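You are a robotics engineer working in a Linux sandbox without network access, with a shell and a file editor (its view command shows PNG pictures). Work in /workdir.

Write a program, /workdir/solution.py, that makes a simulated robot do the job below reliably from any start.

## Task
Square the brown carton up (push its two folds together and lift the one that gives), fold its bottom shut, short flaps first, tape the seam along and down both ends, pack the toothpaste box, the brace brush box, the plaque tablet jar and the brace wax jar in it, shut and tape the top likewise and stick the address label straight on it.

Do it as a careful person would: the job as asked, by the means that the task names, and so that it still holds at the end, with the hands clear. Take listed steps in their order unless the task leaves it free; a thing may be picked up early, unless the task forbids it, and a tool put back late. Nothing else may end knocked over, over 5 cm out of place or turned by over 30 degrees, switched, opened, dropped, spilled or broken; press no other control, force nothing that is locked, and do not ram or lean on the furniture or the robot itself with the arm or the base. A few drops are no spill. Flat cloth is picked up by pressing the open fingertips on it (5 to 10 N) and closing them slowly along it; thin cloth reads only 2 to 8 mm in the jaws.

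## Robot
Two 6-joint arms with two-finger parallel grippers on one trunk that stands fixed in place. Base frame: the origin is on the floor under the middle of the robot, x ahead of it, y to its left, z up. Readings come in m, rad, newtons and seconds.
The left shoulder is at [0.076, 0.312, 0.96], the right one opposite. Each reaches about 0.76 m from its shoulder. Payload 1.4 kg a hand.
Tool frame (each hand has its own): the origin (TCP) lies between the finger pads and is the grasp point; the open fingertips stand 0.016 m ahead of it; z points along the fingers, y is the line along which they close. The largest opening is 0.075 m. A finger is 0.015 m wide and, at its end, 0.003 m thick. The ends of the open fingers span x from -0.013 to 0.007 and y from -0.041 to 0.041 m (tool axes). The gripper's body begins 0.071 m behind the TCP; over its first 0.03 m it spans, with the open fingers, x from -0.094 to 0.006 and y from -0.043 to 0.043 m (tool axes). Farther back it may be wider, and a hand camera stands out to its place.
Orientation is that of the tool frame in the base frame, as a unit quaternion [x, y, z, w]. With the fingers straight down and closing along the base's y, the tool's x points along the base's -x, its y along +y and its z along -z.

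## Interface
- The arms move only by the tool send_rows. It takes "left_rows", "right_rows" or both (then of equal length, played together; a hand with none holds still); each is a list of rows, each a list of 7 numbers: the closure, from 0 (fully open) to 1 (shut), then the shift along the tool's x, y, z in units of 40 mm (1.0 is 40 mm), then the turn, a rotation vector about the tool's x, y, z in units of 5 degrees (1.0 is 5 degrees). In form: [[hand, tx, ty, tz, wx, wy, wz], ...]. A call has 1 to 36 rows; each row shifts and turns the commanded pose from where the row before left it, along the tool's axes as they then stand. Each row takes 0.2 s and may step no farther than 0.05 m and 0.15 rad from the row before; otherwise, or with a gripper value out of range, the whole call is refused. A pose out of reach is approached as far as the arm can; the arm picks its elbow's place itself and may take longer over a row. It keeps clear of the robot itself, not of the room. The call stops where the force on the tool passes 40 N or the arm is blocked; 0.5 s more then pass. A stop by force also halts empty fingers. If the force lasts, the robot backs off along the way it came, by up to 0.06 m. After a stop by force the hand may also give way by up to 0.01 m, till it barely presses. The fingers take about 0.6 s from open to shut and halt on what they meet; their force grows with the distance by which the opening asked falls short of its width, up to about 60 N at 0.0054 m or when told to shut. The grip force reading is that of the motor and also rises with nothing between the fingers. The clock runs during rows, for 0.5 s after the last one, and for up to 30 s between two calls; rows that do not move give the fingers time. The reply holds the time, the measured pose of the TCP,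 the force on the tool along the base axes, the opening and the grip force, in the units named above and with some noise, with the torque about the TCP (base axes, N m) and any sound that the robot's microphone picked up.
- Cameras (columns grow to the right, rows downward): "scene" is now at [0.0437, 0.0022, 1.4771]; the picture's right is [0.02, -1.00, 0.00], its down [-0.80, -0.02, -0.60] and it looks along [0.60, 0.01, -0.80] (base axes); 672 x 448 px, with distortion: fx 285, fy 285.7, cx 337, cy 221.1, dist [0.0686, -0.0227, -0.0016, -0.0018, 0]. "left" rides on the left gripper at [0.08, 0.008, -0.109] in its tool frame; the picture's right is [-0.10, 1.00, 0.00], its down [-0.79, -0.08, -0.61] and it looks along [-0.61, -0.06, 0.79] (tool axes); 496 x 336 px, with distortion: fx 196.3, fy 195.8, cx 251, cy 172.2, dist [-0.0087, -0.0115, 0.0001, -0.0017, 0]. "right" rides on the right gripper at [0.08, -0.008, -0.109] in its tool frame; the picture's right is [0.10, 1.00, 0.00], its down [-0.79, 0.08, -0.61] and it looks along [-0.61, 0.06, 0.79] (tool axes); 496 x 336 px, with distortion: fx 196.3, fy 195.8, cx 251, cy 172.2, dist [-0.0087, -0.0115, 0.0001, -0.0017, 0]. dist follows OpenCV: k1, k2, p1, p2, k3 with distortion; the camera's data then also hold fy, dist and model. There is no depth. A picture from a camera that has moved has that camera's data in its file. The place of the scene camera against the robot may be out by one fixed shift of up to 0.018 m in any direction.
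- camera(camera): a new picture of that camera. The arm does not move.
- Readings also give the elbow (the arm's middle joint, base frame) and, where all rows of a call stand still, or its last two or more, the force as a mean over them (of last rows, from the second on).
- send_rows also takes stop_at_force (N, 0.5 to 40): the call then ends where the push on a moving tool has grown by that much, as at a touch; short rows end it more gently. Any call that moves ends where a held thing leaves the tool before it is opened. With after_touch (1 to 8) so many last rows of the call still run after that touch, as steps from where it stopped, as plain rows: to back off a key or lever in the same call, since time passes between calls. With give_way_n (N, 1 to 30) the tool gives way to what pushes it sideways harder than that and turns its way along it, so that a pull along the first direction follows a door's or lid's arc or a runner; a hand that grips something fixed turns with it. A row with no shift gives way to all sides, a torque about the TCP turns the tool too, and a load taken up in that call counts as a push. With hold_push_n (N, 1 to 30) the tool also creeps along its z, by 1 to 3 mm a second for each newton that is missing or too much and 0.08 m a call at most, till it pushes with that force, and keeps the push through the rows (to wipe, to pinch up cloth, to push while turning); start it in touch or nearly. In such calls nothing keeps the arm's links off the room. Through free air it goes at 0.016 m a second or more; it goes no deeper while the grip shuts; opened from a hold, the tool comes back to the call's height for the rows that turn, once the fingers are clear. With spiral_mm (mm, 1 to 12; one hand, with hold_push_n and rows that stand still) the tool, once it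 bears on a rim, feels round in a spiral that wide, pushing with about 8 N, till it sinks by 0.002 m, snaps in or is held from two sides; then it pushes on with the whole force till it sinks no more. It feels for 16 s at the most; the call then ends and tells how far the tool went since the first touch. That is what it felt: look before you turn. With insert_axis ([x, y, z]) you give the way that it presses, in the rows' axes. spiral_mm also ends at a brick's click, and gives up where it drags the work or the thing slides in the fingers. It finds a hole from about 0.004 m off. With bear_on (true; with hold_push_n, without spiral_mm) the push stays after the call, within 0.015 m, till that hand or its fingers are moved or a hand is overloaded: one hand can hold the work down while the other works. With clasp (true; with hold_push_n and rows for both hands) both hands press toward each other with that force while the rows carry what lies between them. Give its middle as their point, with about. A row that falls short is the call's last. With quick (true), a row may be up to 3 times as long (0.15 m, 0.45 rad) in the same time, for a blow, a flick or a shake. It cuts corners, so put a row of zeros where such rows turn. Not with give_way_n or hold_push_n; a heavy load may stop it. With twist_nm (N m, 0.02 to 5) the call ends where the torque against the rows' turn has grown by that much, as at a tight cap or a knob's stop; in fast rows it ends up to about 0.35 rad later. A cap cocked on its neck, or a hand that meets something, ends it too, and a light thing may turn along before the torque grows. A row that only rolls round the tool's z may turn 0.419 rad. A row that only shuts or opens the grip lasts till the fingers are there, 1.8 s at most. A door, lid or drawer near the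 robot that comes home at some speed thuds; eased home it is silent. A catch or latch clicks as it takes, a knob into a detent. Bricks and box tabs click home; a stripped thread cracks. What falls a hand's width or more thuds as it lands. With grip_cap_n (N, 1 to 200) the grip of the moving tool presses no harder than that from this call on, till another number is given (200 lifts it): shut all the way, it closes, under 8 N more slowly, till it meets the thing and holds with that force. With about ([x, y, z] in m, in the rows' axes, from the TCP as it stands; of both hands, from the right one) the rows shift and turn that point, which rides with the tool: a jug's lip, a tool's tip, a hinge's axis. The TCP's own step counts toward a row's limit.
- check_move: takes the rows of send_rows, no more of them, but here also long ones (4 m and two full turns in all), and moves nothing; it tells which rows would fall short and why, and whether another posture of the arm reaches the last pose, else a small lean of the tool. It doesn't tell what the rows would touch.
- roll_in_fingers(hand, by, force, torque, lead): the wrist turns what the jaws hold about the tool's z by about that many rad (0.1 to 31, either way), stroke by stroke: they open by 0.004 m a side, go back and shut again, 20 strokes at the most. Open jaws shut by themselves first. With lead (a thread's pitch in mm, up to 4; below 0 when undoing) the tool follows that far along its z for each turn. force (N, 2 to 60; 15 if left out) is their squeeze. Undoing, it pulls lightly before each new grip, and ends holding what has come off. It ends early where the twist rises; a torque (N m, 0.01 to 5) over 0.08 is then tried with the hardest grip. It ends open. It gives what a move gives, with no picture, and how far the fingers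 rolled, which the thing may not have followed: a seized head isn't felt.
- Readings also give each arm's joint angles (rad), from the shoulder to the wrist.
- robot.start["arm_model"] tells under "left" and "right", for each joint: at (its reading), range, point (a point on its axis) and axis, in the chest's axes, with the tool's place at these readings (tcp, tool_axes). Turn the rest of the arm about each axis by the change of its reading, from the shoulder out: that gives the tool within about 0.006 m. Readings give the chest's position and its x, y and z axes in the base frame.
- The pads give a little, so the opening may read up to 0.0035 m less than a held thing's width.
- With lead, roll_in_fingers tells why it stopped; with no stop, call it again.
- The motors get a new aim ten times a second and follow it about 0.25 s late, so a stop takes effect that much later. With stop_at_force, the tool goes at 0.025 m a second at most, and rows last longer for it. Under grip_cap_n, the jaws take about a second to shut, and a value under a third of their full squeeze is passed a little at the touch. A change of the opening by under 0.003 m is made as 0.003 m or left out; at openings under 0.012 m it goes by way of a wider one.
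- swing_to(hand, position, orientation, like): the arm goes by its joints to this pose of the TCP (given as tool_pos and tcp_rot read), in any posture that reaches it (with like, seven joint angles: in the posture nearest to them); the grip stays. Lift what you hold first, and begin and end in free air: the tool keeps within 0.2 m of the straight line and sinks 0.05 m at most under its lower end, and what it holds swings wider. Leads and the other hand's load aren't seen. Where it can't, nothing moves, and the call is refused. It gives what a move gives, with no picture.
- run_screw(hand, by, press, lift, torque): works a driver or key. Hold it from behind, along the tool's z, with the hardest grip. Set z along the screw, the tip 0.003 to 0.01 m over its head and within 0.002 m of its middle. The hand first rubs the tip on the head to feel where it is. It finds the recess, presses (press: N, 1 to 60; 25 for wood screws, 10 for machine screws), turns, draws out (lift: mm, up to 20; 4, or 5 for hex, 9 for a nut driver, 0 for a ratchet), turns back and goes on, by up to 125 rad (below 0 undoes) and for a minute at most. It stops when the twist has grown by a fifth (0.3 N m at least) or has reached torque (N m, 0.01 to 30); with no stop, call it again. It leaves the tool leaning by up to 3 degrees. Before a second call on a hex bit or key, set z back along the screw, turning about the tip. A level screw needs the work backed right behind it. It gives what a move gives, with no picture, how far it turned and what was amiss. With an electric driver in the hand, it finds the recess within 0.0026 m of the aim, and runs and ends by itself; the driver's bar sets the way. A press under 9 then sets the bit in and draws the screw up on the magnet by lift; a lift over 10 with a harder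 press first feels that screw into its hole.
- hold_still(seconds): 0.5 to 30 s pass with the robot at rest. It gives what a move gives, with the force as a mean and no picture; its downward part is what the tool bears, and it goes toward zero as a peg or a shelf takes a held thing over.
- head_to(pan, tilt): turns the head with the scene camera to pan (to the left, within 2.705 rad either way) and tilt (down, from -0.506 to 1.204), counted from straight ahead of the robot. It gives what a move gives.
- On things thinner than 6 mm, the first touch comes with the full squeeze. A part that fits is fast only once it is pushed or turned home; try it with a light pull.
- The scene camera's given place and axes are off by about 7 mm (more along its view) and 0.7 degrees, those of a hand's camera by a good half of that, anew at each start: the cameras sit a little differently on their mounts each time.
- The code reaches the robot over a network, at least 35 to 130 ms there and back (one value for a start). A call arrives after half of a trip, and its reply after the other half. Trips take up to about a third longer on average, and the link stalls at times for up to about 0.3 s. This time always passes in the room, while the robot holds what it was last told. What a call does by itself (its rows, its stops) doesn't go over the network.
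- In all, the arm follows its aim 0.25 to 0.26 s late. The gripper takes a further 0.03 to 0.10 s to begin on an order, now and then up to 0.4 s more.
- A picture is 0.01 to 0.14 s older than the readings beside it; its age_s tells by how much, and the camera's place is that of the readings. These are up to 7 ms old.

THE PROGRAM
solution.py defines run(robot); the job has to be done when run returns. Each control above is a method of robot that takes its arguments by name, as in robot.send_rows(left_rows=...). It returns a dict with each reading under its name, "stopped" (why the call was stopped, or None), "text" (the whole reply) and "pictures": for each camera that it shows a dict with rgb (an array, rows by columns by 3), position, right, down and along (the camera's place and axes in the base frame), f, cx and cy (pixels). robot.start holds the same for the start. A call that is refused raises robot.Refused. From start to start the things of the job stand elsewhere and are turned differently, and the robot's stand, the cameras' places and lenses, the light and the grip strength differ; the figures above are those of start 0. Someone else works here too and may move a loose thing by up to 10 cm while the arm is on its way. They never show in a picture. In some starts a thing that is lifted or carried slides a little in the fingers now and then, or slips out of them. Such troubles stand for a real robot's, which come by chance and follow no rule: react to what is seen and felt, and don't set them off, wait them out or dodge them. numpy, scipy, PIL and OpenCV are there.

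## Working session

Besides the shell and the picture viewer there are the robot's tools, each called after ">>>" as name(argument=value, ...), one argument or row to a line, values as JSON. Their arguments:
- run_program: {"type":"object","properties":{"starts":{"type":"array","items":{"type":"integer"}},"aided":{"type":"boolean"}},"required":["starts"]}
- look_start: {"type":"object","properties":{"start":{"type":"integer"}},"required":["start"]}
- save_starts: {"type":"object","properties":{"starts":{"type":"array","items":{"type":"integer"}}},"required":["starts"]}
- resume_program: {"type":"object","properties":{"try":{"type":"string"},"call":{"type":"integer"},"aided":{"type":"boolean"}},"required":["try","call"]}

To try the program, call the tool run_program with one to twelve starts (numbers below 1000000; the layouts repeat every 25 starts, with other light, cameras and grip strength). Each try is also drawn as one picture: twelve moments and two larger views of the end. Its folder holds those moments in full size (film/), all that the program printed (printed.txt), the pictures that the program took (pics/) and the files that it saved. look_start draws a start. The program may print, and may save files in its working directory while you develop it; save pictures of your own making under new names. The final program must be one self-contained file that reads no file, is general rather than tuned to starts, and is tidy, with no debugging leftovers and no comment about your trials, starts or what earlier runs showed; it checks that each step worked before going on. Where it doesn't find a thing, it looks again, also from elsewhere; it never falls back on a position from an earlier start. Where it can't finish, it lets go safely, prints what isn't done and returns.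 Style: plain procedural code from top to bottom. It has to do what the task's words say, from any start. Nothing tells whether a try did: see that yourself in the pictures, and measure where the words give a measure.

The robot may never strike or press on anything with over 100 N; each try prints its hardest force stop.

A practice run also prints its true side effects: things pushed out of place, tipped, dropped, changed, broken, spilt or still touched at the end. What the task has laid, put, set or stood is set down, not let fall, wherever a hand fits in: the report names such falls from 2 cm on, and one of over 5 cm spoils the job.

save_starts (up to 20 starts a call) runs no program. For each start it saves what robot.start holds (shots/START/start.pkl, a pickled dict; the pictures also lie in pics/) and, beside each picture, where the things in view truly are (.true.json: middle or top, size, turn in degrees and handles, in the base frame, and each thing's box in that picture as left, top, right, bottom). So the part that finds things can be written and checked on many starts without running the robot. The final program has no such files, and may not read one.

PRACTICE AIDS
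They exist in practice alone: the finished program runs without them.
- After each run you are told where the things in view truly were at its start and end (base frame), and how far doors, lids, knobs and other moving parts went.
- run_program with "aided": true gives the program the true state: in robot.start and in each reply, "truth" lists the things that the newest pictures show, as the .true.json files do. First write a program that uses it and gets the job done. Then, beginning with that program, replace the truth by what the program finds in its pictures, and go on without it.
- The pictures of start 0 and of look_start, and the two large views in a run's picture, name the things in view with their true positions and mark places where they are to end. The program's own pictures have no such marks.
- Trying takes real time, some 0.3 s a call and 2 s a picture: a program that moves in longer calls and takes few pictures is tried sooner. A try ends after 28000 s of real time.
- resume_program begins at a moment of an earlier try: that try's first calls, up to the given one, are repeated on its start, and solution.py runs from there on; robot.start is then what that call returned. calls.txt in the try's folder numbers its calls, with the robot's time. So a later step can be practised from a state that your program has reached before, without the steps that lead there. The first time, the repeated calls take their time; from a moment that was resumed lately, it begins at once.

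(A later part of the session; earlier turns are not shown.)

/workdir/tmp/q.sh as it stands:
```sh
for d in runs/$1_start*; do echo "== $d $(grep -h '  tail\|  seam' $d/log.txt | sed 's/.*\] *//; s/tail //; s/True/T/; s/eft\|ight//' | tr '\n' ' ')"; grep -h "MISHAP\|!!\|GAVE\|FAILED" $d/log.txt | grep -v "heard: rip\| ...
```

>>> run_program(
  starts=[4802,4903,5005,5108,5211,5313,5414,5518,5619,5721,5822,5924],
)

```text
start 4802: the program ran to its end; ended at 1316 s after 539 calls; force stops 0; side effects: none; picture: runs/138_start4802/film.png
truly, at the start (base frame, m): brown carton middle [0.43, -0.012, 0.742], turned -77.0 degrees; toothpaste box middle [0.558, 0.24, 0.759], turned -90.0 degrees; brown carton inside top [0.387, -0.022, 0.813], turned -77.0 degrees; brace brush box middle [0.475, 0.24, 0.755], turned -90.0 degrees; plaque tablet jar middle [0.38, 0.28, 0.764], turned -90.0 degrees; brace wax jar middle [0.38, 0.202, 0.76], turned -90.0 degrees; address label middle [0.426, -0.485, 0.815], turned -94.0 degrees; brown carton back bottom flap middle [0.377, -0.167, 0.751], turned to 0.0 degrees (shut 90.0, open 0.0); brown carton front bottom flap middle [0.346, -0.031, 0.742], turned to 0.0 degrees (shut 90.0, open 0.0); brown carton left bottom flap middle [0.343, -0.001, 0.748], turned to 0.0 degrees (shut 90.0, open 0.0); brown carton back wall middle [0.461, -0.148, 0.751], turned to 178.0 degrees (shut 90.0, open 0.0); brown carton left wall middle [0.424, 0.017, 0.748], turned to 2.0 degrees (shut 90.0, open 0.0); folded teal t-shirt middle [0.444, 0.482, 0.792], turned -90.0 degrees; folded teal t-shirt middle [0.445, 0.483, 0.771], turned -89.0 degrees; brown carton back top flap middle [0.545, -0.129, 0.751], turned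 to 0.0 degrees (shut 90.0, open 0.0); brown carton front top flap middle [0.514, 0.007, 0.742], turned to 0.0 degrees (shut 90.0, open 0.0)
truly, at the end (base frame, m): brown carton middle [0.494, 0.045, 0.792], turned -33.0 degrees; brown carton inside top [0.454, -0.015, 0.748], turned -33.0 degrees; address label middle [0.442, -0.043, 0.845], turned 57.0 degrees; folded teal t-shirt middle [0.444, 0.482, 0.792], turned -90.0 degrees; folded teal t-shirt middle [0.445, 0.483, 0.771], turned -89.0 degrees; label feeder middle [0.457, -0.487, 0.777], turned -94.0 degrees; folded teal t-shirt middle [0.449, 0.476, 0.75], turned -91.0 degrees; red tape gun middle [0.442, -0.331, 0.769], turned 2.0 degrees; white goods tray middle [0.46, 0.24, 0.745], turned -90.0 degrees
truly, parts that move: brown carton back bottom flap turns from 90 (shut) to 0 (open) degrees: 0 at the start, -22.8 to 90.4 on the way, 90.2 at the end; brown carton front bottom flap turns from 90 (shut) to 0 (open) degrees: 0 at the start, -1.5 to 90.4 on the way, 90.1 at the end; brown carton left bottom flap turns from 90 (shut) to 0 (open) degrees: 0 at the start, 0 to 164.5 on the way, 89.7 at the end; brown carton back wall turns from 90 (shut) to 0 (open) degrees: 178 at the start, 45 to 178 on the way, 92.8 at the end; brown carton left wall turns from 90 (shut) to 0 (open) degrees: 2 at the start, 2 to 135 on the way, 87.2 at the end; brown carton back top flap turns from 90 (shut) to 0 (open) degrees: 0 at the start, -0.1 to 90.4 on the way, 90.2 at the end; brown carton front top flap turns from 90 (shut) to 0 (open) degrees: 0 at the start, -16.4 to 90.4 on the way, 90.3 at the end; brown carton left top flap turns from 90 (shut) to 0 (open) degrees: 0 at the start, 0 to 164.5 on the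 way, 90.6 at the end
The carton is packed, taped and labelled.

start 4903: the program ran to its end; ended at 1397 s after 593 calls; force stops 0; side effects: none; picture: runs/138_start4903/film.png
truly, at the start (base frame, m): brown carton middle [0.452, 0.008, 0.742], turned -101.0 degrees; toothpaste box middle [0.608, 0.24, 0.759], turned -90.0 degrees; brown carton inside top [0.408, 0.017, 0.813], turned -101.0 degrees; brace brush box middle [0.525, 0.24, 0.755], turned -90.0 degrees; plaque tablet jar middle [0.43, 0.28, 0.764], turned -90.0 degrees; brace wax jar middle [0.43, 0.202, 0.76], turned -90.0 degrees; address label middle [0.483, -0.469, 0.815], turned -89.0 degrees; brown carton back bottom flap middle [0.341, -0.113, 0.751], turned to 0.0 degrees (shut 90.0, open 0.0); brown carton back wall middle [0.426, -0.129, 0.751], turned to 178.0 degrees (shut 90.0, open 0.0); brown carton front bottom flap middle [0.367, 0.024, 0.742], turned to 0.0 degrees (shut 90.0, open 0.0); brown carton left bottom flap middle [0.377, 0.053, 0.748], turned to 0.0 degrees (shut 90.0, open 0.0); folded teal t-shirt middle [0.494, 0.482, 0.792], turned -90.0 degrees; brown carton left wall middle [0.458, 0.038, 0.748], turned to 2.0 degrees (shut 90.0, open 0.0); folded teal t-shirt middle [0.495, 0.483, 0.771], turned -89.0 degrees; brown carton back top flap middle [0.51, -0.146, 0.751], turned to 0.0 degrees (shut 90.0, open 0.0); folded teal t-shirt middle [0.499, 0.476, 0.75], turned -91.0 degrees
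truly, at the end (base frame, m): brown carton middle [0.512, 0.053, 0.792], turned -34.0 degrees; brown carton inside top [0.472, -0.006, 0.748], turned -34.0 degrees; address label middle [0.456, -0.034, 0.845], turned 55.0 degrees; folded teal t-shirt middle [0.494, 0.482, 0.792], turned -90.0 degrees; folded teal t-shirt middle [0.495, 0.483, 0.771], turned -89.0 degrees; label feeder middle [0.515, -0.468, 0.777], turned -89.0 degrees; folded teal t-shirt middle [0.499, 0.476, 0.75], turned -91.0 degrees; red tape gun middle [0.505, -0.322, 0.769], turned -4.0 degrees; white goods tray middle [0.51, 0.24, 0.745], turned -90.0 degrees
truly, parts that move: brown carton back bottom flap turns from 90 (shut) to 0 (open) degrees: 0 at the start, -18.7 to 90.4 on the way, 90.2 at the end; brown carton back wall turns from 90 (shut) to 0 (open) degrees: 178 at the start, 45 to 178 on the way, 92.8 at the end; brown carton front bottom flap turns from 90 (shut) to 0 (open) degrees: 0 at the start, -3.3 to 90.4 on the way, 90 at the end; brown carton left bottom flap turns from 90 (shut) to 0 (open) degrees: 0 at the start, 0 to 163.5 on the way, 89.8 at the end; brown carton left wall turns from 90 (shut) to 0 (open) degrees: 2 at the start, 2 to 135 on the way, 87.2 at the end; brown carton back top flap turns from 90 (shut) to 0 (open) degrees: 0 at the start, -0.8 to 90.4 on the way, 90.2 at the end; brown carton left top flap turns from 90 (shut) to 0 (open) degrees: 0 at the start, 0 to 163.9 on the way, 90.4 at the end; brown carton front top flap turns from 90 (shut) to 0 (open) degrees: 0 at the start, -16.9 to 90.4 on the way, 90.3 at the end
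The carton is packed, taped and labelled.

start 5005: the program ran to its end; ended at 1275 s after 535 calls; force stops 0; side effects: none; picture: runs/138_start5005/film.png
truly, at the start (base frame, m): brown carton middle [0.494, 0.009, 0.742], turned -80.0 degrees; toothpaste box middle [0.613, 0.25, 0.759], turned -91.0 degrees; brown carton inside top [0.45, 0.001, 0.813], turned -80.0 degrees; brace brush box middle [0.53, 0.252, 0.755], turned -91.0 degrees; plaque tablet jar middle [0.436, 0.294, 0.764], turned -91.0 degrees; brace wax jar middle [0.434, 0.216, 0.76], turned -91.0 degrees; address label middle [0.503, -0.472, 0.815], turned -94.0 degrees; brown carton front bottom flap middle [0.409, -0.007, 0.742], turned to 0.0 degrees (shut 90.0, open 0.0); brown carton left bottom flap middle [0.407, 0.024, 0.748], turned to 0.0 degrees (shut 90.0, open 0.0); brown carton back bottom flap middle [0.434, -0.144, 0.751], turned to 0.0 degrees (shut 90.0, open 0.0); folded teal t-shirt middle [0.494, 0.482, 0.792], turned -90.0 degrees; folded teal t-shirt middle [0.495, 0.483, 0.771], turned -89.0 degrees; brown carton left wall middle [0.488, 0.039, 0.748], turned to 2.0 degrees (shut 90.0, open 0.0); folded teal t-shirt middle [0.499, 0.476, 0.75], turned -91.0 degrees; brown carton back wall middle [0.519, -0.128, 0.751], turned to 178.0 degrees (shut 90.0, open 0.0); brown carton left top flap middle [0.569, 0.054, 0.748], turned to 0.0 degrees (shut 90.0, open 0.0)
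truly, at the end (base frame, m): brown carton middle [0.507, 0.063, 0.792], turned -36.0 degrees; brown carton inside top [0.465, 0.005, 0.748], turned -36.0 degrees; address label middle [0.451, -0.024, 0.845], turned 54.0 degrees; folded teal t-shirt middle [0.494, 0.482, 0.792], turned -90.0 degrees; folded teal t-shirt middle [0.495, 0.483, 0.771], turned -89.0 degrees; folded teal t-shirt middle [0.499, 0.476, 0.75], turned -91.0 degrees; label feeder middle [0.535, -0.474, 0.777], turned -94.0 degrees; red tape gun middle [0.505, -0.302, 0.769], turned -7.0 degrees; white goods tray middle [0.515, 0.253, 0.745], turned -91.0 degrees
truly, parts that move: brown carton front bottom flap turns from 90 (shut) to 0 (open) degrees: 0 at the start, -0.3 to 90.4 on the way, 90 at the end; brown carton left bottom flap turns from 90 (shut) to 0 (open) degrees: 0 at the start, 0 to 164.7 on the way, 89.8 at the end; brown carton back bottom flap turns from 90 (shut) to 0 (open) degrees: 0 at the start, -14.6 to 90.4 on the way, 90.2 at the end; brown carton left wall turns from 90 (shut) to 0 (open) degrees: 2 at the start, 2 to 135 on the way, 87.2 at the end; brown carton back wall turns from 90 (shut) to 0 (open) degrees: 178 at the start, 45 to 178 on the way, 92.8 at the end; brown carton left top flap turns from 90 (shut) to 0 (open) degrees: 0 at the start, 0 to 164.1 on the way, 91 at the end; brown carton front top flap turns from 90 (shut) to 0 (open) degrees: 0 at the start, -15.8 to 90.4 on the way, 90.3 at the end; brown carton back top flap turns from 90 (shut) to 0 (open) degrees: 0 at the start, -0.7 to 90.4 on the way, 90.2 at the end
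The carton is packed, taped and labelled.

start 5108: the program ran to its end; ended at 1341 s after 546 calls; force stops 0; side effects: none; picture: runs/138_start5108/film.png
truly, at the start (base frame, m): brown carton middle [0.458, 0.038, 0.742], turned -72.0 degrees; toothpaste box middle [0.608, 0.29, 0.759], turned -90.0 degrees; brown carton inside top [0.415, 0.024, 0.813], turned -72.0 degrees; brace brush box middle [0.525, 0.29, 0.755], turned -90.0 degrees; plaque tablet jar middle [0.43, 0.33, 0.764], turned -90.0 degrees; brace wax jar middle [0.43, 0.252, 0.76], turned -90.0 degrees; address label middle [0.531, -0.434, 0.815], turned -83.0 degrees; brown carton front bottom flap middle [0.375, 0.012, 0.742], turned to 0.0 degrees (shut 90.0, open 0.0); brown carton left bottom flap middle [0.37, 0.042, 0.748], turned to 0.0 degrees (shut 90.0, open 0.0); brown carton back bottom flap middle [0.418, -0.122, 0.751], turned to 0.0 degrees (shut 90.0, open 0.0); brown carton left wall middle [0.449, 0.067, 0.748], turned to 2.0 degrees (shut 90.0, open 0.0); folded teal t-shirt middle [0.494, 0.532, 0.792], turned -90.0 degrees; brown carton back wall middle [0.5, -0.095, 0.751], turned to 178.0 degrees (shut 90.0, open 0.0); folded teal t-shirt middle [0.495, 0.533, 0.771], turned -89.0 degrees; folded teal t-shirt middle [0.499, 0.526, 0.75], turned -91.0 degrees; brown carton left top flap middle [0.527, 0.092, 0.748], turned to 0.0 degrees (shut 90.0, open 0.0)
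truly, at the end (base frame, m): brown carton middle [0.495, 0.071, 0.792], turned -35.0 degrees; address label middle [0.439, -0.014, 0.845], turned 55.0 degrees; folded teal t-shirt middle [0.494, 0.532, 0.792], turned -90.0 degrees; folded teal t-shirt middle [0.495, 0.533, 0.771], turned -89.0 degrees; folded teal t-shirt middle [0.499, 0.526, 0.75], turned -91.0 degrees; label feeder middle [0.563, -0.43, 0.777], turned -83.0 degrees; white goods tray middle [0.51, 0.29, 0.745], turned -90.0 degrees; red tape gun middle [0.502, -0.282, 0.769], turned -1.0 degrees
truly, parts that move: brown carton front bottom flap turns from 90 (shut) to 0 (open) degrees: 0 at the start, -1.7 to 90.4 on the way, 90 at the end; brown carton left bottom flap turns from 90 (shut) to 0 (open) degrees: 0 at the start, 0 to 164.9 on the way, 89.8 at the end; brown carton back bottom flap turns from 90 (shut) to 0 (open) degrees: 0 at the start, -19.3 to 90.4 on the way, 90.2 at the end; brown carton left wall turns from 90 (shut) to 0 (open) degrees: 2 at the start, 2 to 135 on the way, 87.2 at the end; brown carton back wall turns from 90 (shut) to 0 (open) degrees: 178 at the start, 45 to 178 on the way, 92.8 at the end; brown carton left top flap turns from 90 (shut) to 0 (open) degrees: 0 at the start, 0 to 164.6 on the way, 90.6 at the end; brown carton front top flap turns from 90 (shut) to 0 (open) degrees: 0 at the start, -15.6 to 90.4 on the way, 90.3 at the end; brown carton back top flap turns from 90 (shut) to 0 (open) degrees: 0 at the start, -0.9 to 90.3 on the way, 90.3 at the end
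The carton is packed, taped and labelled.

start 5211: the program ran to its end; ended at 1319 s after 546 calls; force stops 0; side effects: none; picture: runs/138_start5211/film.png
truly, at the start (base frame, m): brown carton middle [0.465, 0.02, 0.742], turned -90.0 degrees; toothpaste box middle [0.558, 0.24, 0.759], turned -90.0 degrees; brown carton inside top [0.42, 0.02, 0.813], turned -90.0 degrees; brace brush box middle [0.475, 0.24, 0.755], turned -90.0 degrees; plaque tablet jar middle [0.38, 0.28, 0.764], turned -90.0 degrees; brace wax jar middle [0.38, 0.202, 0.76], turned -90.0 degrees; address label middle [0.421, -0.47, 0.815], turned -96.0 degrees; brown carton back bottom flap middle [0.379, -0.12, 0.751], turned to 0.0 degrees (shut 90.0, open 0.0); folded teal t-shirt middle [0.444, 0.482, 0.792], turned -90.0 degrees; folded teal t-shirt middle [0.445, 0.483, 0.771], turned -89.0 degrees; brown carton front bottom flap middle [0.379, 0.02, 0.742], turned to 0.0 degrees (shut 90.0, open 0.0); folded teal t-shirt middle [0.449, 0.476, 0.75], turned -91.0 degrees; brown carton left bottom flap middle [0.383, 0.05, 0.748], turned to 0.0 degrees (shut 90.0, open 0.0); brown carton back wall middle [0.465, -0.12, 0.751], turned to 178.0 degrees (shut 90.0, open 0.0); red tape gun middle [0.454, -0.288, 0.769], turned 7.0 degrees; brown carton left wall middle [0.465, 0.05, 0.748], turned to 2.0 degrees (shut 90.0, open 0.0)
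truly, at the end (base frame, m): brown carton middle [0.504, 0.051, 0.792], turned -34.0 degrees; brown carton inside top [0.464, -0.008, 0.748], turned -34.0 degrees; address label middle [0.45, -0.038, 0.845], turned 56.0 degrees; folded teal t-shirt middle [0.444, 0.482, 0.792], turned -90.0 degrees; folded teal t-shirt middle [0.445, 0.483, 0.771], turned -89.0 degrees; label feeder middle [0.453, -0.473, 0.777], turned -96.0 degrees; folded teal t-shirt middle [0.449, 0.476, 0.75], turned -91.0 degrees; red tape gun middle [0.454, -0.29, 0.769], turned 7.0 degrees; white goods tray middle [0.46, 0.24, 0.745], turned -90.0 degrees
truly, parts that move: brown carton back bottom flap turns from 90 (shut) to 0 (open) degrees: 0 at the start, -21.2 to 90.4 on the way, 90.1 at the end; brown carton front bottom flap turns from 90 (shut) to 0 (open) degrees: 0 at the start, -0.7 to 90.4 on the way, 90 at the end; brown carton left bottom flap turns from 90 (shut) to 0 (open) degrees: 0 at the start, 0 to 164.5 on the way, 89.8 at the end; brown carton back wall turns from 90 (shut) to 0 (open) degrees: 178 at the start, 45 to 178 on the way, 92.8 at the end; brown carton left wall turns from 90 (shut) to 0 (open) degrees: 2 at the start, 2 to 135 on the way, 87.2 at the end; brown carton left top flap turns from 90 (shut) to 0 (open) degrees: 0 at the start, 0 to 164.4 on the way, 91.1 at the end; brown carton front top flap turns from 90 (shut) to 0 (open) degrees: 0 at the start, -15.9 to 90.4 on the way, 90.2 at the end; brown carton back top flap turns from 90 (shut) to 0 (open) degrees: 0 at the start, -0.6 to 90.4 on the way, 90.3 at the end
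The carton is packed, taped and labelled.

start 5313: the program ran to its end; ended at 1365 s after 572 calls; force stops 0; side effects: none; picture: runs/138_start5313/film.png
truly, at the start (base frame, m): brown carton middle [0.471, -0.002, 0.742], turned -81.0 degrees; toothpaste box middle [0.608, 0.24, 0.759], turned -90.0 degrees; brown carton inside top [0.427, -0.009, 0.813], turned -81.0 degrees; brace brush box middle [0.525, 0.24, 0.755], turned -90.0 degrees; plaque tablet jar middle [0.43, 0.28, 0.764], turned -90.0 degrees; brace wax jar middle [0.43, 0.202, 0.76], turned -90.0 degrees; address label middle [0.412, -0.482, 0.815], turned -91.0 degrees; brown carton front bottom flap middle [0.386, -0.016, 0.742], turned to 0.0 degrees (shut 90.0, open 0.0); brown carton back bottom flap middle [0.407, -0.154, 0.751], turned to 0.0 degrees (shut 90.0, open 0.0); brown carton left bottom flap middle [0.385, 0.015, 0.748], turned to 0.0 degrees (shut 90.0, open 0.0); folded teal t-shirt middle [0.494, 0.482, 0.792], turned -90.0 degrees; folded teal t-shirt middle [0.495, 0.483, 0.771], turned -89.0 degrees; folded teal t-shirt middle [0.499, 0.476, 0.75], turned -91.0 degrees; brown carton back wall middle [0.493, -0.141, 0.751], turned to 178.0 degrees (shut 90.0, open 0.0); brown carton left wall middle [0.467, 0.027, 0.748], turned to 2.0 degrees (shut 90.0, open 0.0); brown carton left top flap middle [0.548, 0.04, 0.748], turned to 0.0 degrees (shut 90.0, open 0.0)
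truly, at the end (base frame, m): brown carton middle [0.496, 0.047, 0.792], turned -36.0 degrees; brown carton inside top [0.454, -0.011, 0.748], turned -36.0 degrees; address label middle [0.438, -0.037, 0.845], turned 55.0 degrees; label feeder middle [0.444, -0.483, 0.777], turned -91.0 degrees; folded teal t-shirt middle [0.494, 0.482, 0.792], turned -90.0 degrees; folded teal t-shirt middle [0.495, 0.483, 0.771], turned -89.0 degrees; folded teal t-shirt middle [0.499, 0.476, 0.75], turned -91.0 degrees; red tape gun middle [0.486, -0.312, 0.769], turned 3.0 degrees; white goods tray middle [0.51, 0.24, 0.745], turned -90.0 degrees
truly, parts that move: brown carton front bottom flap turns from 90 (shut) to 0 (open) degrees: 0 at the start, -0.8 to 90.4 on the way, 90 at the end; brown carton back bottom flap turns from 90 (shut) to 0 (open) degrees: 0 at the start, -20.4 to 90.4 on the way, 90.3 at the end; brown carton left bottom flap turns from 90 (shut) to 0 (open) degrees: 0 at the start, 0 to 164 on the way, 89.8 at the end; brown carton back wall turns from 90 (shut) to 0 (open) degrees: 178 at the start, 45 to 178 on the way, 92.8 at the end; brown carton left wall turns from 90 (shut) to 0 (open) degrees: 2 at the start, 2 to 135 on the way, 87.2 at the end; brown carton left top flap turns from 90 (shut) to 0 (open) degrees: 0 at the start, 0 to 163.6 on the way, 90.8 at the end; brown carton front top flap turns from 90 (shut) to 0 (open) degrees: 0 at the start, -16.9 to 90.4 on the way, 90.3 at the end; brown carton back top flap turns from 90 (shut) to 0 (open) degrees: 0 at the start, -0.8 to 90.4 on the way, 90.3 at the end
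The carton is packed, taped and labelled.

start 5414: the program ran to its end; ended at 1318 s after 547 calls; force stops 0; side effects: none; picture: runs/138_start5414/film.png
truly, at the start (base frame, m): brown carton middle [0.505, 0.009, 0.742], turned -85.0 degrees; toothpaste box middle [0.658, 0.24, 0.759], turned -90.0 degrees; brown carton inside top [0.46, 0.005, 0.813], turned -85.0 degrees; brace brush box middle [0.575, 0.24, 0.755], turned -90.0 degrees; plaque tablet jar middle [0.48, 0.28, 0.764], turned -90.0 degrees; brace wax jar middle [0.48, 0.202, 0.76], turned -90.0 degrees; address label middle [0.507, -0.484, 0.815], turned -94.0 degrees; brown carton left bottom flap middle [0.42, 0.032, 0.748], turned to 0.0 degrees (shut 90.0, open 0.0); brown carton front bottom flap middle [0.419, 0.001, 0.742], turned to 0.0 degrees (shut 90.0, open 0.0); brown carton left wall middle [0.502, 0.039, 0.748], turned to 2.0 degrees (shut 90.0, open 0.0); white goods tray middle [0.56, 0.24, 0.745], turned -90.0 degrees; brown carton left top flap middle [0.584, 0.046, 0.748], turned to 0.0 degrees (shut 90.0, open 0.0); label feeder middle [0.539, -0.486, 0.777], turned -94.0 degrees; brown carton front top flap middle [0.591, 0.017, 0.742], turned to 0.0 degrees (shut 90.0, open 0.0); brown carton back bottom flap middle [0.431, -0.138, 0.751], turned to 0.0 degrees (shut 90.0, open 0.0); folded teal t-shirt middle [0.544, 0.482, 0.792], turned -90.0 degrees
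truly, at the end (base frame, m): brown carton middle [0.507, 0.046, 0.792], turned -37.0 degrees; brown carton inside top [0.464, -0.011, 0.748], turned -37.0 degrees; address label middle [0.449, -0.039, 0.845], turned 53.0 degrees; folded teal t-shirt middle [0.544, 0.482, 0.792], turned -90.0 degrees; folded teal t-shirt middle [0.545, 0.483, 0.771], turned -89.0 degrees; label feeder middle [0.539, -0.486, 0.777], turned -94.0 degrees; folded teal t-shirt middle [0.549, 0.476, 0.75], turned -91.0 degrees
truly, parts that move: brown carton left bottom flap turns from 90 (shut) to 0 (open) degrees: 0 at the start, 0 to 164.4 on the way, 89.8 at the end; brown carton front bottom flap turns from 90 (shut) to 0 (open) degrees: 0 at the start, -0.5 to 90.4 on the way, 90.1 at the end; brown carton left wall turns from 90 (shut) to 0 (open) degrees: 2 at the start, 2 to 135 on the way, 87.2 at the end; brown carton left top flap turns from 90 (shut) to 0 (open) degrees: 0 at the start, 0 to 164.5 on the way, 90.4 at the end; brown carton front top flap turns from 90 (shut) to 0 (open) degrees: 0 at the start, -15.9 to 90.3 on the way, 90.3 at the end; brown carton back bottom flap turns from 90 (shut) to 0 (open) degrees: 0 at the start, -19 to 90.4 on the way, 90.2 at the end; brown carton back wall turns from 90 (shut) to 0 (open) degrees: 178 at the start, 45 to 178 on the way, 92.8 at the end; brown carton back top flap turns from 90 (shut) to 0 (open) degrees: 0 at the start, -0.3 to 90.4 on the way, 90.3 at the end
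The carton is packed, taped and labelled.

start 5518: the program ran to its end; ended at 275 s after 118 calls; force stops 0; side effects: none; picture: runs/138_start5518/film.png
truly, at the start (base frame, m): brown carton middle [0.508, 0.019, 0.742], turned -91.0 degrees; toothpaste box middle [0.665, 0.252, 0.759], turned -92.0 degrees; brown carton inside top [0.463, 0.02, 0.813], turned -91.0 degrees; brace brush box middle [0.582, 0.255, 0.755], turned -92.0 degrees; plaque tablet jar middle [0.488, 0.297, 0.764], turned -92.0 degrees; brace wax jar middle [0.486, 0.219, 0.76], turned -92.0 degrees; address label middle [0.548, -0.487, 0.815], turned -85.0 degrees; folded teal t-shirt middle [0.544, 0.482, 0.792], turned -90.0 degrees; folded teal t-shirt middle [0.545, 0.483, 0.771], turned -89.0 degrees; brown carton back bottom flap middle [0.419, -0.12, 0.751], turned to 0.0 degrees (shut 90.0, open 0.0); folded teal t-shirt middle [0.549, 0.476, 0.75], turned -91.0 degrees; brown carton front bottom flap middle [0.421, 0.02, 0.742], turned to 0.0 degrees (shut 90.0, open 0.0); brown carton left bottom flap middle [0.426, 0.05, 0.748], turned to 0.0 degrees (shut 90.0, open 0.0); brown carton back wall middle [0.506, -0.121, 0.751], turned to 178.0 degrees (shut 90.0, open 0.0); brown carton left wall middle [0.508, 0.049, 0.748], turned to 2.0 degrees (shut 90.0, open 0.0); brown carton back top flap middle [0.592, -0.122, 0.751], turned to 0.0 degrees (shut 90.0, open 0.0)
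truly, at the end (base frame, m): brown carton middle [0.475, 0.12, 0.742], turned -97.0 degrees; toothpaste box middle [0.672, 0.278, 0.759], turned -99.0 degrees; brown carton inside top [0.431, 0.125, 0.813], turned -97.0 degrees; brace brush box middle [0.59, 0.29, 0.755], turned -99.0 degrees; plaque tablet jar middle [0.502, 0.342, 0.764], turned -98.0 degrees; brace wax jar middle [0.487, 0.287, 0.76], turned -110.0 degrees; address label middle [0.548, -0.487, 0.815], turned -85.0 degrees; folded teal t-shirt middle [0.547, 0.488, 0.792], turned -93.0 degrees; folded teal t-shirt middle [0.546, 0.486, 0.771], turned -92.0 degrees; folded teal t-shirt middle [0.551, 0.478, 0.75], turned -95.0 degrees; brown carton left bottom flap middle [0.398, 0.166, 0.774], turned to 0.0 degrees (shut 90.0, open 0.0); label feeder middle [0.579, -0.484, 0.777], turned -85.0 degrees; red tape gun middle [0.552, -0.332, 0.769], turned -2.0 degrees; brown carton front bottom flap middle [0.39, 0.13, 0.742], turned to 1.1 degrees (shut 90.0, open 0.0); brown carton left wall middle [0.48, 0.156, 0.774], turned to 24.0 degrees (shut 90.0, open 0.0); white goods tray middle [0.576, 0.294, 0.745], turned -99.0 degrees
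truly, parts that move: brown carton back bottom flap turns from 90 (shut) to 0 (open) degrees: 0 at the start, 0 to 0 on the way, 0 at the end; brown carton front bottom flap turns from 90 (shut) to 0 (open) degrees: 0 at the start, 0 to 1.6 on the way, 1.1 at the end; brown carton left bottom flap turns from 90 (shut) to 0 (open) degrees: 0 at the start, 0 to 0 on the way, 0 at the end; brown carton back wall turns from 90 (shut) to 0 (open) degrees: 178 at the start, 80.5 to 178 on the way, 156 at the end; brown carton left wall turns from 90 (shut) to 0 (open) degrees: 2 at the start, 2 to 99.5 on the way, 24 at the end; brown carton back top flap turns from 90 (shut) to 0 (open) degrees: 0 at the start, 0 to 0 on the way, 0 at the end; brown carton left top flap turns from 90 (shut) to 0 (open) degrees: 0 at the start, 0 to 1.5 on the way, 0.9 at the end; brown carton front top flap turns from 90 (shut) to 0 (open) degrees: 0 at the start, 0 to 0.2 on the way, 0.2 at the end
Stopped because the carton has moved. Not done: squaring the carton up, shutting and taping its bottom, packing it, shutting and taping its top, labelling it.

start 5619: the program ran to its end; ended at 1248 s after 525 calls; force stops 0; side effects: none; picture: runs/138_start5619/film.png
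truly, at the start (base frame, m): brown carton middle [0.371, -0.003, 0.742], turned -84.0 degrees; toothpaste box middle [0.508, 0.24, 0.759], turned -90.0 degrees; brown carton inside top [0.327, -0.008, 0.813], turned -84.0 degrees; brace brush box middle [0.425, 0.24, 0.755], turned -90.0 degrees; plaque tablet jar middle [0.33, 0.28, 0.764], turned -90.0 degrees; brace wax jar middle [0.33, 0.202, 0.76], turned -90.0 degrees; address label middle [0.409, -0.491, 0.815], turned -92.0 degrees; white goods tray middle [0.41, 0.24, 0.745], turned -90.0 degrees; brown carton left wall middle [0.368, 0.027, 0.748], turned to 2.0 degrees (shut 90.0, open 0.0); brown carton left bottom flap middle [0.286, 0.019, 0.748], turned to 0.0 degrees (shut 90.0, open 0.0); brown carton left top flap middle [0.45, 0.035, 0.748], turned to 0.0 degrees (shut 90.0, open 0.0); brown carton back bottom flap middle [0.299, -0.151, 0.751], turned to 0.0 degrees (shut 90.0, open 0.0); brown carton front bottom flap middle [0.285, -0.012, 0.742], turned to 0.0 degrees (shut 90.0, open 0.0); brown carton front top flap middle [0.457, 0.005, 0.742], turned to 0.0 degrees (shut 90.0, open 0.0); brown carton back wall middle [0.385, -0.142, 0.751], turned to 178.0 degrees (shut 90.0, open 0.0); brown carton back top flap middle [0.471, -0.134, 0.751], turned to 0.0 degrees (shut 90.0, open 0.0)
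truly, at the end (base frame, m): brown carton middle [0.487, 0.043, 0.792], turned -37.0 degrees; brown carton inside top [0.443, -0.015, 0.748], turned -37.0 degrees; address label middle [0.428, -0.043, 0.845], turned 53.0 degrees; folded teal t-shirt middle [0.394, 0.482, 0.792], turned -90.0 degrees; folded teal t-shirt middle [0.395, 0.483, 0.771], turned -89.0 degrees; folded teal t-shirt middle [0.399, 0.476, 0.75], turned -91.0 degrees; label feeder middle [0.441, -0.492, 0.777], turned -92.0 degrees; red tape gun middle [0.392, -0.343, 0.769], turned -1.0 degrees; white goods tray middle [0.41, 0.24, 0.745], turned -90.0 degrees
truly, parts that move: brown carton left wall turns from 90 (shut) to 0 (open) degrees: 2 at the start, 2 to 135 on the way, 87.2 at the end; brown carton left bottom flap turns from 90 (shut) to 0 (open) degrees: 0 at the start, 0 to 165.1 on the way, 89.8 at the end; brown carton left top flap turns from 90 (shut) to 0 (open) degrees: 0 at the start, 0 to 164.2 on the way, 90.4 at the end; brown carton back bottom flap turns from 90 (shut) to 0 (open) degrees: 0 at the start, -17.1 to 90.4 on the way, 90.2 at the end; brown carton front bottom flap turns from 90 (shut) to 0 (open) degrees: 0 at the start, -0.5 to 90.4 on the way, 90.1 at the end; brown carton front top flap turns from 90 (shut) to 0 (open) degrees: 0 at the start, -14.1 to 90.3 on the way, 90.3 at the end; brown carton back wall turns from 90 (shut) to 0 (open) degrees: 178 at the start, 45 to 178 on the way, 92.8 at the end; brown carton back top flap turns from 90 (shut) to 0 (open) degrees: 0 at the start, -0.5 to 90.4 on the way, 90.3 at the end
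The carton is packed, taped and labelled.

start 5721: the program ran to its end; ended at 1291 s after 534 calls; force stops 0; side effects: none; picture: runs/138_start5721/film.png
truly, at the start (base frame, m): brown carton middle [0.479, -0.009, 0.742], turned -76.0 degrees; toothpaste box middle [0.607, 0.251, 0.759], turned -89.0 degrees; brown carton inside top [0.436, -0.02, 0.813], turned -76.0 degrees; brace brush box middle [0.524, 0.25, 0.755], turned -89.0 degrees; plaque tablet jar middle [0.428, 0.288, 0.764], turned -89.0 degrees; brace wax jar middle [0.43, 0.21, 0.76], turned -89.0 degrees; address label middle [0.476, -0.485, 0.815], turned -92.0 degrees; brown carton left bottom flap middle [0.392, -0.001, 0.748], turned to 0.0 degrees (shut 90.0, open 0.0); brown carton front bottom flap middle [0.395, -0.031, 0.742], turned to 0.0 degrees (shut 90.0, open 0.0); folded teal t-shirt middle [0.494, 0.482, 0.792], turned -90.0 degrees; brown carton back bottom flap middle [0.43, -0.166, 0.751], turned to 0.0 degrees (shut 90.0, open 0.0); folded teal t-shirt middle [0.495, 0.483, 0.771], turned -89.0 degrees; folded teal t-shirt middle [0.499, 0.476, 0.75], turned -91.0 degrees; brown carton left wall middle [0.471, 0.02, 0.748], turned to 2.0 degrees (shut 90.0, open 0.0); brown carton back wall middle [0.513, -0.145, 0.751], turned to 178.0 degrees (shut 90.0, open 0.0); brown carton left top flap middle [0.551, 0.04, 0.748], turned to 0.0 degrees (shut 90.0, open 0.0)
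truly, at the end (base frame, m): brown carton middle [0.515, 0.06, 0.792], turned -36.0 degrees; brown carton inside top [0.473, 0.002, 0.748], turned -36.0 degrees; address label middle [0.459, -0.028, 0.845], turned 54.0 degrees; folded teal t-shirt middle [0.494, 0.482, 0.792], turned -90.0 degrees; folded teal t-shirt middle [0.495, 0.483, 0.771], turned -89.0 degrees; label feeder middle [0.507, -0.486, 0.777], turned -92.0 degrees; folded teal t-shirt middle [0.499, 0.476, 0.75], turned -91.0 degrees; red tape gun middle [0.536, -0.326, 0.769], turned 2.0 degrees; white goods tray middle [0.509, 0.249, 0.745], turned -89.0 degrees
truly, parts that move: brown carton left bottom flap turns from 90 (shut) to 0 (open) degrees: 0 at the start, 0 to 164.5 on the way, 89.8 at the end; brown carton front bottom flap turns from 90 (shut) to 0 (open) degrees: 0 at the start, -0.9 to 90.4 on the way, 90.1 at the end; brown carton back bottom flap turns from 90 (shut) to 0 (open) degrees: 0 at the start, -20.8 to 90.4 on the way, 90.1 at the end; brown carton left wall turns from 90 (shut) to 0 (open) degrees: 2 at the start, 2 to 135 on the way, 87.2 at the end; brown carton back wall turns from 90 (shut) to 0 (open) degrees: 178 at the start, 45 to 178 on the way, 92.8 at the end; brown carton left top flap turns from 90 (shut) to 0 (open) degrees: 0 at the start, 0 to 164.3 on the way, 90.7 at the end; brown carton front top flap turns from 90 (shut) to 0 (open) degrees: 0 at the start, -14.6 to 90.4 on the way, 90.2 at the end; brown carton back top flap turns from 90 (shut) to 0 (open) degrees: 0 at the start, -1.2 to 90.4 on the way, 90.3 at the end
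The carton is packed, taped and labelled.

start 5822: the program ran to its end; ended at 1283 s after 539 calls; force stops 0; side effects: none; picture: runs/138_start5822/film.png
truly, at the start (base frame, m): toothpaste box middle [0.609, 0.254, 0.759], turned -92.0 degrees; brown carton inside top [0.47, 0.02, 0.813], turned -90.0 degrees; brace brush box middle [0.526, 0.256, 0.755], turned -92.0 degrees; plaque tablet jar middle [0.432, 0.299, 0.764], turned -92.0 degrees; brace wax jar middle [0.43, 0.221, 0.76], turned -92.0 degrees; address label middle [0.386, -0.479, 0.815], turned -88.0 degrees; brown carton back bottom flap middle [0.429, -0.12, 0.751], turned to 0.0 degrees (shut 90.0, open 0.0); folded teal t-shirt middle [0.494, 0.482, 0.792], turned -90.0 degrees; brown carton front bottom flap middle [0.429, 0.02, 0.742], turned to 0.0 degrees (shut 90.0, open 0.0); folded teal t-shirt middle [0.495, 0.483, 0.771], turned -89.0 degrees; brown carton left bottom flap middle [0.433, 0.05, 0.748], turned to 0.0 degrees (shut 90.0, open 0.0); folded teal t-shirt middle [0.499, 0.476, 0.75], turned -91.0 degrees; brown carton back wall middle [0.515, -0.12, 0.751], turned to 178.0 degrees (shut 90.0, open 0.0); brown carton left wall middle [0.515, 0.05, 0.748], turned to 2.0 degrees (shut 90.0, open 0.0); brown carton back top flap middle [0.601, -0.12, 0.751], turned to 0.0 degrees (shut 90.0, open 0.0); white goods tray middle [0.511, 0.257, 0.745], turned -92.0 degrees
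truly, at the end (base frame, m): brown carton middle [0.492, 0.064, 0.792], turned -32.0 degrees; brown carton inside top [0.454, 0.004, 0.748], turned -32.0 degrees; address label middle [0.44, -0.025, 0.845], turned 57.0 degrees; label feeder middle [0.418, -0.477, 0.777], turned -88.0 degrees; folded teal t-shirt middle [0.494, 0.482, 0.792], turned -90.0 degrees; folded teal t-shirt middle [0.495, 0.483, 0.771], turned -89.0 degrees; folded teal t-shirt middle [0.499, 0.476, 0.75], turned -91.0 degrees; red tape gun middle [0.536, -0.309, 0.769], turned 5.0 degrees; white goods tray middle [0.511, 0.257, 0.745], turned -92.0 degrees
truly, parts that move: brown carton back bottom flap turns from 90 (shut) to 0 (open) degrees: 0 at the start, -19.2 to 90.4 on the way, 90.2 at the end; brown carton front bottom flap turns from 90 (shut) to 0 (open) degrees: 0 at the start, -1.5 to 90.4 on the way, 90.1 at the end; brown carton left bottom flap turns from 90 (shut) to 0 (open) degrees: 0 at the start, 0 to 164.5 on the way, 89.7 at the end; brown carton back wall turns from 90 (shut) to 0 (open) degrees: 178 at the start, 45 to 178 on the way, 92.8 at the end; brown carton left wall turns from 90 (shut) to 0 (open) degrees: 2 at the start, 2 to 135 on the way, 87.2 at the end; brown carton back top flap turns from 90 (shut) to 0 (open) degrees: 0 at the start, -0.8 to 90.4 on the way, 90.2 at the end; brown carton left top flap turns from 90 (shut) to 0 (open) degrees: 0 at the start, 0 to 164.3 on the way, 90.3 at the end; brown carton front top flap turns from 90 (shut) to 0 (open) degrees: 0 at the start, -13.1 to 90.3 on the way, 90.3 at the end
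The carton is packed, taped and labelled.

start 5924: the program ran to its end; ended at 1321 s after 567 calls; force stops 0; side effects: none; picture: runs/138_start5924/film.png
truly, at the start (base frame, m): brown carton middle [0.412, -0.005, 0.742], turned -85.0 degrees; toothpaste box middle [0.558, 0.24, 0.759], turned -90.0 degrees; brown carton inside top [0.367, -0.008, 0.813], turned -85.0 degrees; brace brush box middle [0.475, 0.24, 0.755], turned -90.0 degrees; plaque tablet jar middle [0.38, 0.28, 0.764], turned -90.0 degrees; brace wax jar middle [0.38, 0.202, 0.76], turned -90.0 degrees; address label middle [0.418, -0.49, 0.815], turned -83.0 degrees; brown carton back bottom flap middle [0.337, -0.151, 0.751], turned to 0.0 degrees (shut 90.0, open 0.0); brown carton back wall middle [0.423, -0.144, 0.751], turned to 178.0 degrees (shut 90.0, open 0.0); brown carton front bottom flap middle [0.326, -0.011, 0.742], turned to 0.0 degrees (shut 90.0, open 0.0); brown carton left bottom flap middle [0.327, 0.019, 0.748], turned to 0.0 degrees (shut 90.0, open 0.0); brown carton left wall middle [0.41, 0.025, 0.748], turned to 2.0 degrees (shut 90.0, open 0.0); brown carton back top flap middle [0.509, -0.137, 0.751], turned to 0.0 degrees (shut 90.0, open 0.0); white goods tray middle [0.46, 0.24, 0.745], turned -90.0 degrees; brown carton front top flap middle [0.498, 0.002, 0.742], turned to 0.0 degrees (shut 90.0, open 0.0); brown carton left top flap middle [0.492, 0.032, 0.748], turned to 0.0 degrees (shut 90.0, open 0.0)
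truly, at the end (base frame, m): brown carton middle [0.509, 0.048, 0.792], turned -36.0 degrees; brown carton inside top [0.467, -0.01, 0.748], turned -36.0 degrees; address label middle [0.452, -0.038, 0.845], turned 54.0 degrees; folded teal t-shirt middle [0.444, 0.482, 0.792], turned -90.0 degrees; label feeder middle [0.45, -0.486, 0.777], turned -83.0 degrees; folded teal t-shirt middle [0.445, 0.483, 0.771], turned -89.0 degrees; folded teal t-shirt middle [0.449, 0.476, 0.75], turned -91.0 degrees; red tape gun middle [0.48, -0.321, 0.769], turned -6.0 degrees; white goods tray middle [0.46, 0.24, 0.745], turned -90.0 degrees
truly, parts that move: brown carton back bottom flap turns from 90 (shut) to 0 (open) degrees: 0 at the start, -20.4 to 90.4 on the way, 90.2 at the end; brown carton back wall turns from 90 (shut) to 0 (open) degrees: 178 at the start, 45 to 178 on the way, 92.8 at the end; brown carton front bottom flap turns from 90 (shut) to 0 (open) degrees: 0 at the start, -1.5 to 90.4 on the way, 90.1 at the end; brown carton left bottom flap turns from 90 (shut) to 0 (open) degrees: 0 at the start, 0 to 164.5 on the way, 89.8 at the end; brown carton left wall turns from 90 (shut) to 0 (open) degrees: 2 at the start, 2 to 135 on the way, 87.2 at the end; brown carton back top flap turns from 90 (shut) to 0 (open) degrees: 0 at the start, -0.7 to 90.4 on the way, 90.3 at the end; brown carton front top flap turns from 90 (shut) to 0 (open) degrees: 0 at the start, -14.8 to 90.4 on the way, 90.3 at the end; brown carton left top flap turns from 90 (shut) to 0 (open) degrees: 0 at the start, 0 to 164.2 on the way, 90.7 at the end
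The carton is packed, taped and labelled.
```

```bash
cd /workdir; bash tmp/q.sh 138 | cut -c1-130 | grep -v '!!'; grep -v "sight\|gun" runs/138_start5518/log.txt | cut -c1-170
```

```text
== runs/138_start4802     
== runs/138_start4903     
[106] MISHAP the short flaps do not bend fold_short_flaps:1385 break_short_creases:1374
[341] MISHAP the brace brush box was missed pack:1879 pick:1821
== runs/138_start5005     
== runs/138_start5108     
== runs/138_start5211     
== runs/138_start5313     
[321] MISHAP the brace brush box was missed pack:1879 pick:1821
== runs/138_start5414     
== runs/138_start5518 
[52] MISHAP the carton has moved square_up:1223 recheck:1286
[74] MISHAP the carton has moved square_up:1223 recheck:1286
[96] MISHAP the carton has moved square_up:1223 recheck:1286
[118] MISHAP the carton has moved square_up:1223 recheck:1286
[118] GAVE UP the carton has moved
== runs/138_start5619     
== runs/138_start5721     
== runs/138_start5822     
== runs/138_start5924     
[297] MISHAP the toothpaste box was missed pack:1879 pick:1821
[3]   scene ['47/57', '51/60', '52/60', '51/60', '49/58'] 0.66
[18]   scene ['51/60', '50/58', '50/58', '47/55', '48/56'] 0.60
[19] park [ 415 -445  740] 63
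[19] MARK cal [507  24] yaw -0.3 skew 178.0 [0 0 0 0] err  
[21]   scene ['53/62', '49/59', '49/58', '50/60', '47/56'] 0.64
[31]   scene ['56/66', '57/66', '56/66', '53/62', '51/61'] 0.77
[36] table [-37 114  -4] [ -37 -267   -1]
[38] 2 [-37 112  -3] [ -34 -241    0]
[40] 10 [ 2  6 20]
[41] 20 [ 4  7 41]
[42] 97 [ 15 133 136]
[43] free [  9 159 134]
[44] 139 [ -5 225  68]
[47]   scene ['-1/27', '8/34', '5/31', '8/35', '13/31'] 0.35
[52] MISHAP the carton has moved square_up:1223 recheck:1286
[52] then
[53]   scene ['19/37', '3/21', '14/33', '6/25', '13/32', '6/31', '10/28', '10/28', '2/18', '-2/15', '9/32', '2/21', '14/34', '1/17', '15/33', '11/34', '62/79', '62/79', '
[54]   scene ['74/91', '73/90', '70/88', '67/84', '69/86'] 0.70
[59] MARK again [476 113] yaw -5.5 skew 133.7 [ 0 -1 -5  0] err  
[64] 97 [-12 138  92]
[65] free [-12 139  92]
[66] 139 [ -8 221  55]
[69]   scene ['9/28', '11/29', '8/26', '15/30', '16/32'] 0.35
[74] MISHAP the carton has moved square_up:1223 recheck:1286
[74] then
[75]   scene ['5/31', '14/29', '13/28', '11/25', '2/28', '4/30', '13/27', '7/23', '8/22', '10/25', '5/30', '77/88', '71/82', '72/83', '70/81', '4/29', '6/23', '10/27', '-
[76]   scene ['80/91', '78/89', '75/86', '76/88', '73/84'] 0.76
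[81] MARK again [480 125] yaw -8.6 skew 154.8 [ 1  1 -6  0] err  
[86] 97 [-10 140  87]
[87] free [-10 140  87]
[88] 139 [ -5 219  54]
[91]   scene ['9/29', '13/29', '12/29', '10/27', '6/24'] 0.36
[96] MISHAP the carton has moved square_up:1223 recheck:1286
[96] then
[97]   scene ['18/36', '15/32', '11/29', '9/26', '-1/18', '5/32', '13/28', '15/30', '17/32', '17/31', '10/34', '74/86', '71/83', '65/77', '69/81', '4/30', '11/27', '1/16'
[98]   scene ['77/90', '77/89', '73/85', '74/87', '71/84'] 0.73
[103] MARK again [476 127] yaw -7.1 skew 155.5 [ 2  1 -6 -1] err  
[108] 97 [-14 141  87]
[109] free [-14 141  87]
[110] 139 [ -9 220  54]
[113]   scene ['10/29', '8/27', '12/29', '17/33', '16/32'] 0.42
[118] MISHAP the carton has moved square_up:1223 recheck:1286
[118] then
[118] GAVE UP the carton has moved
```

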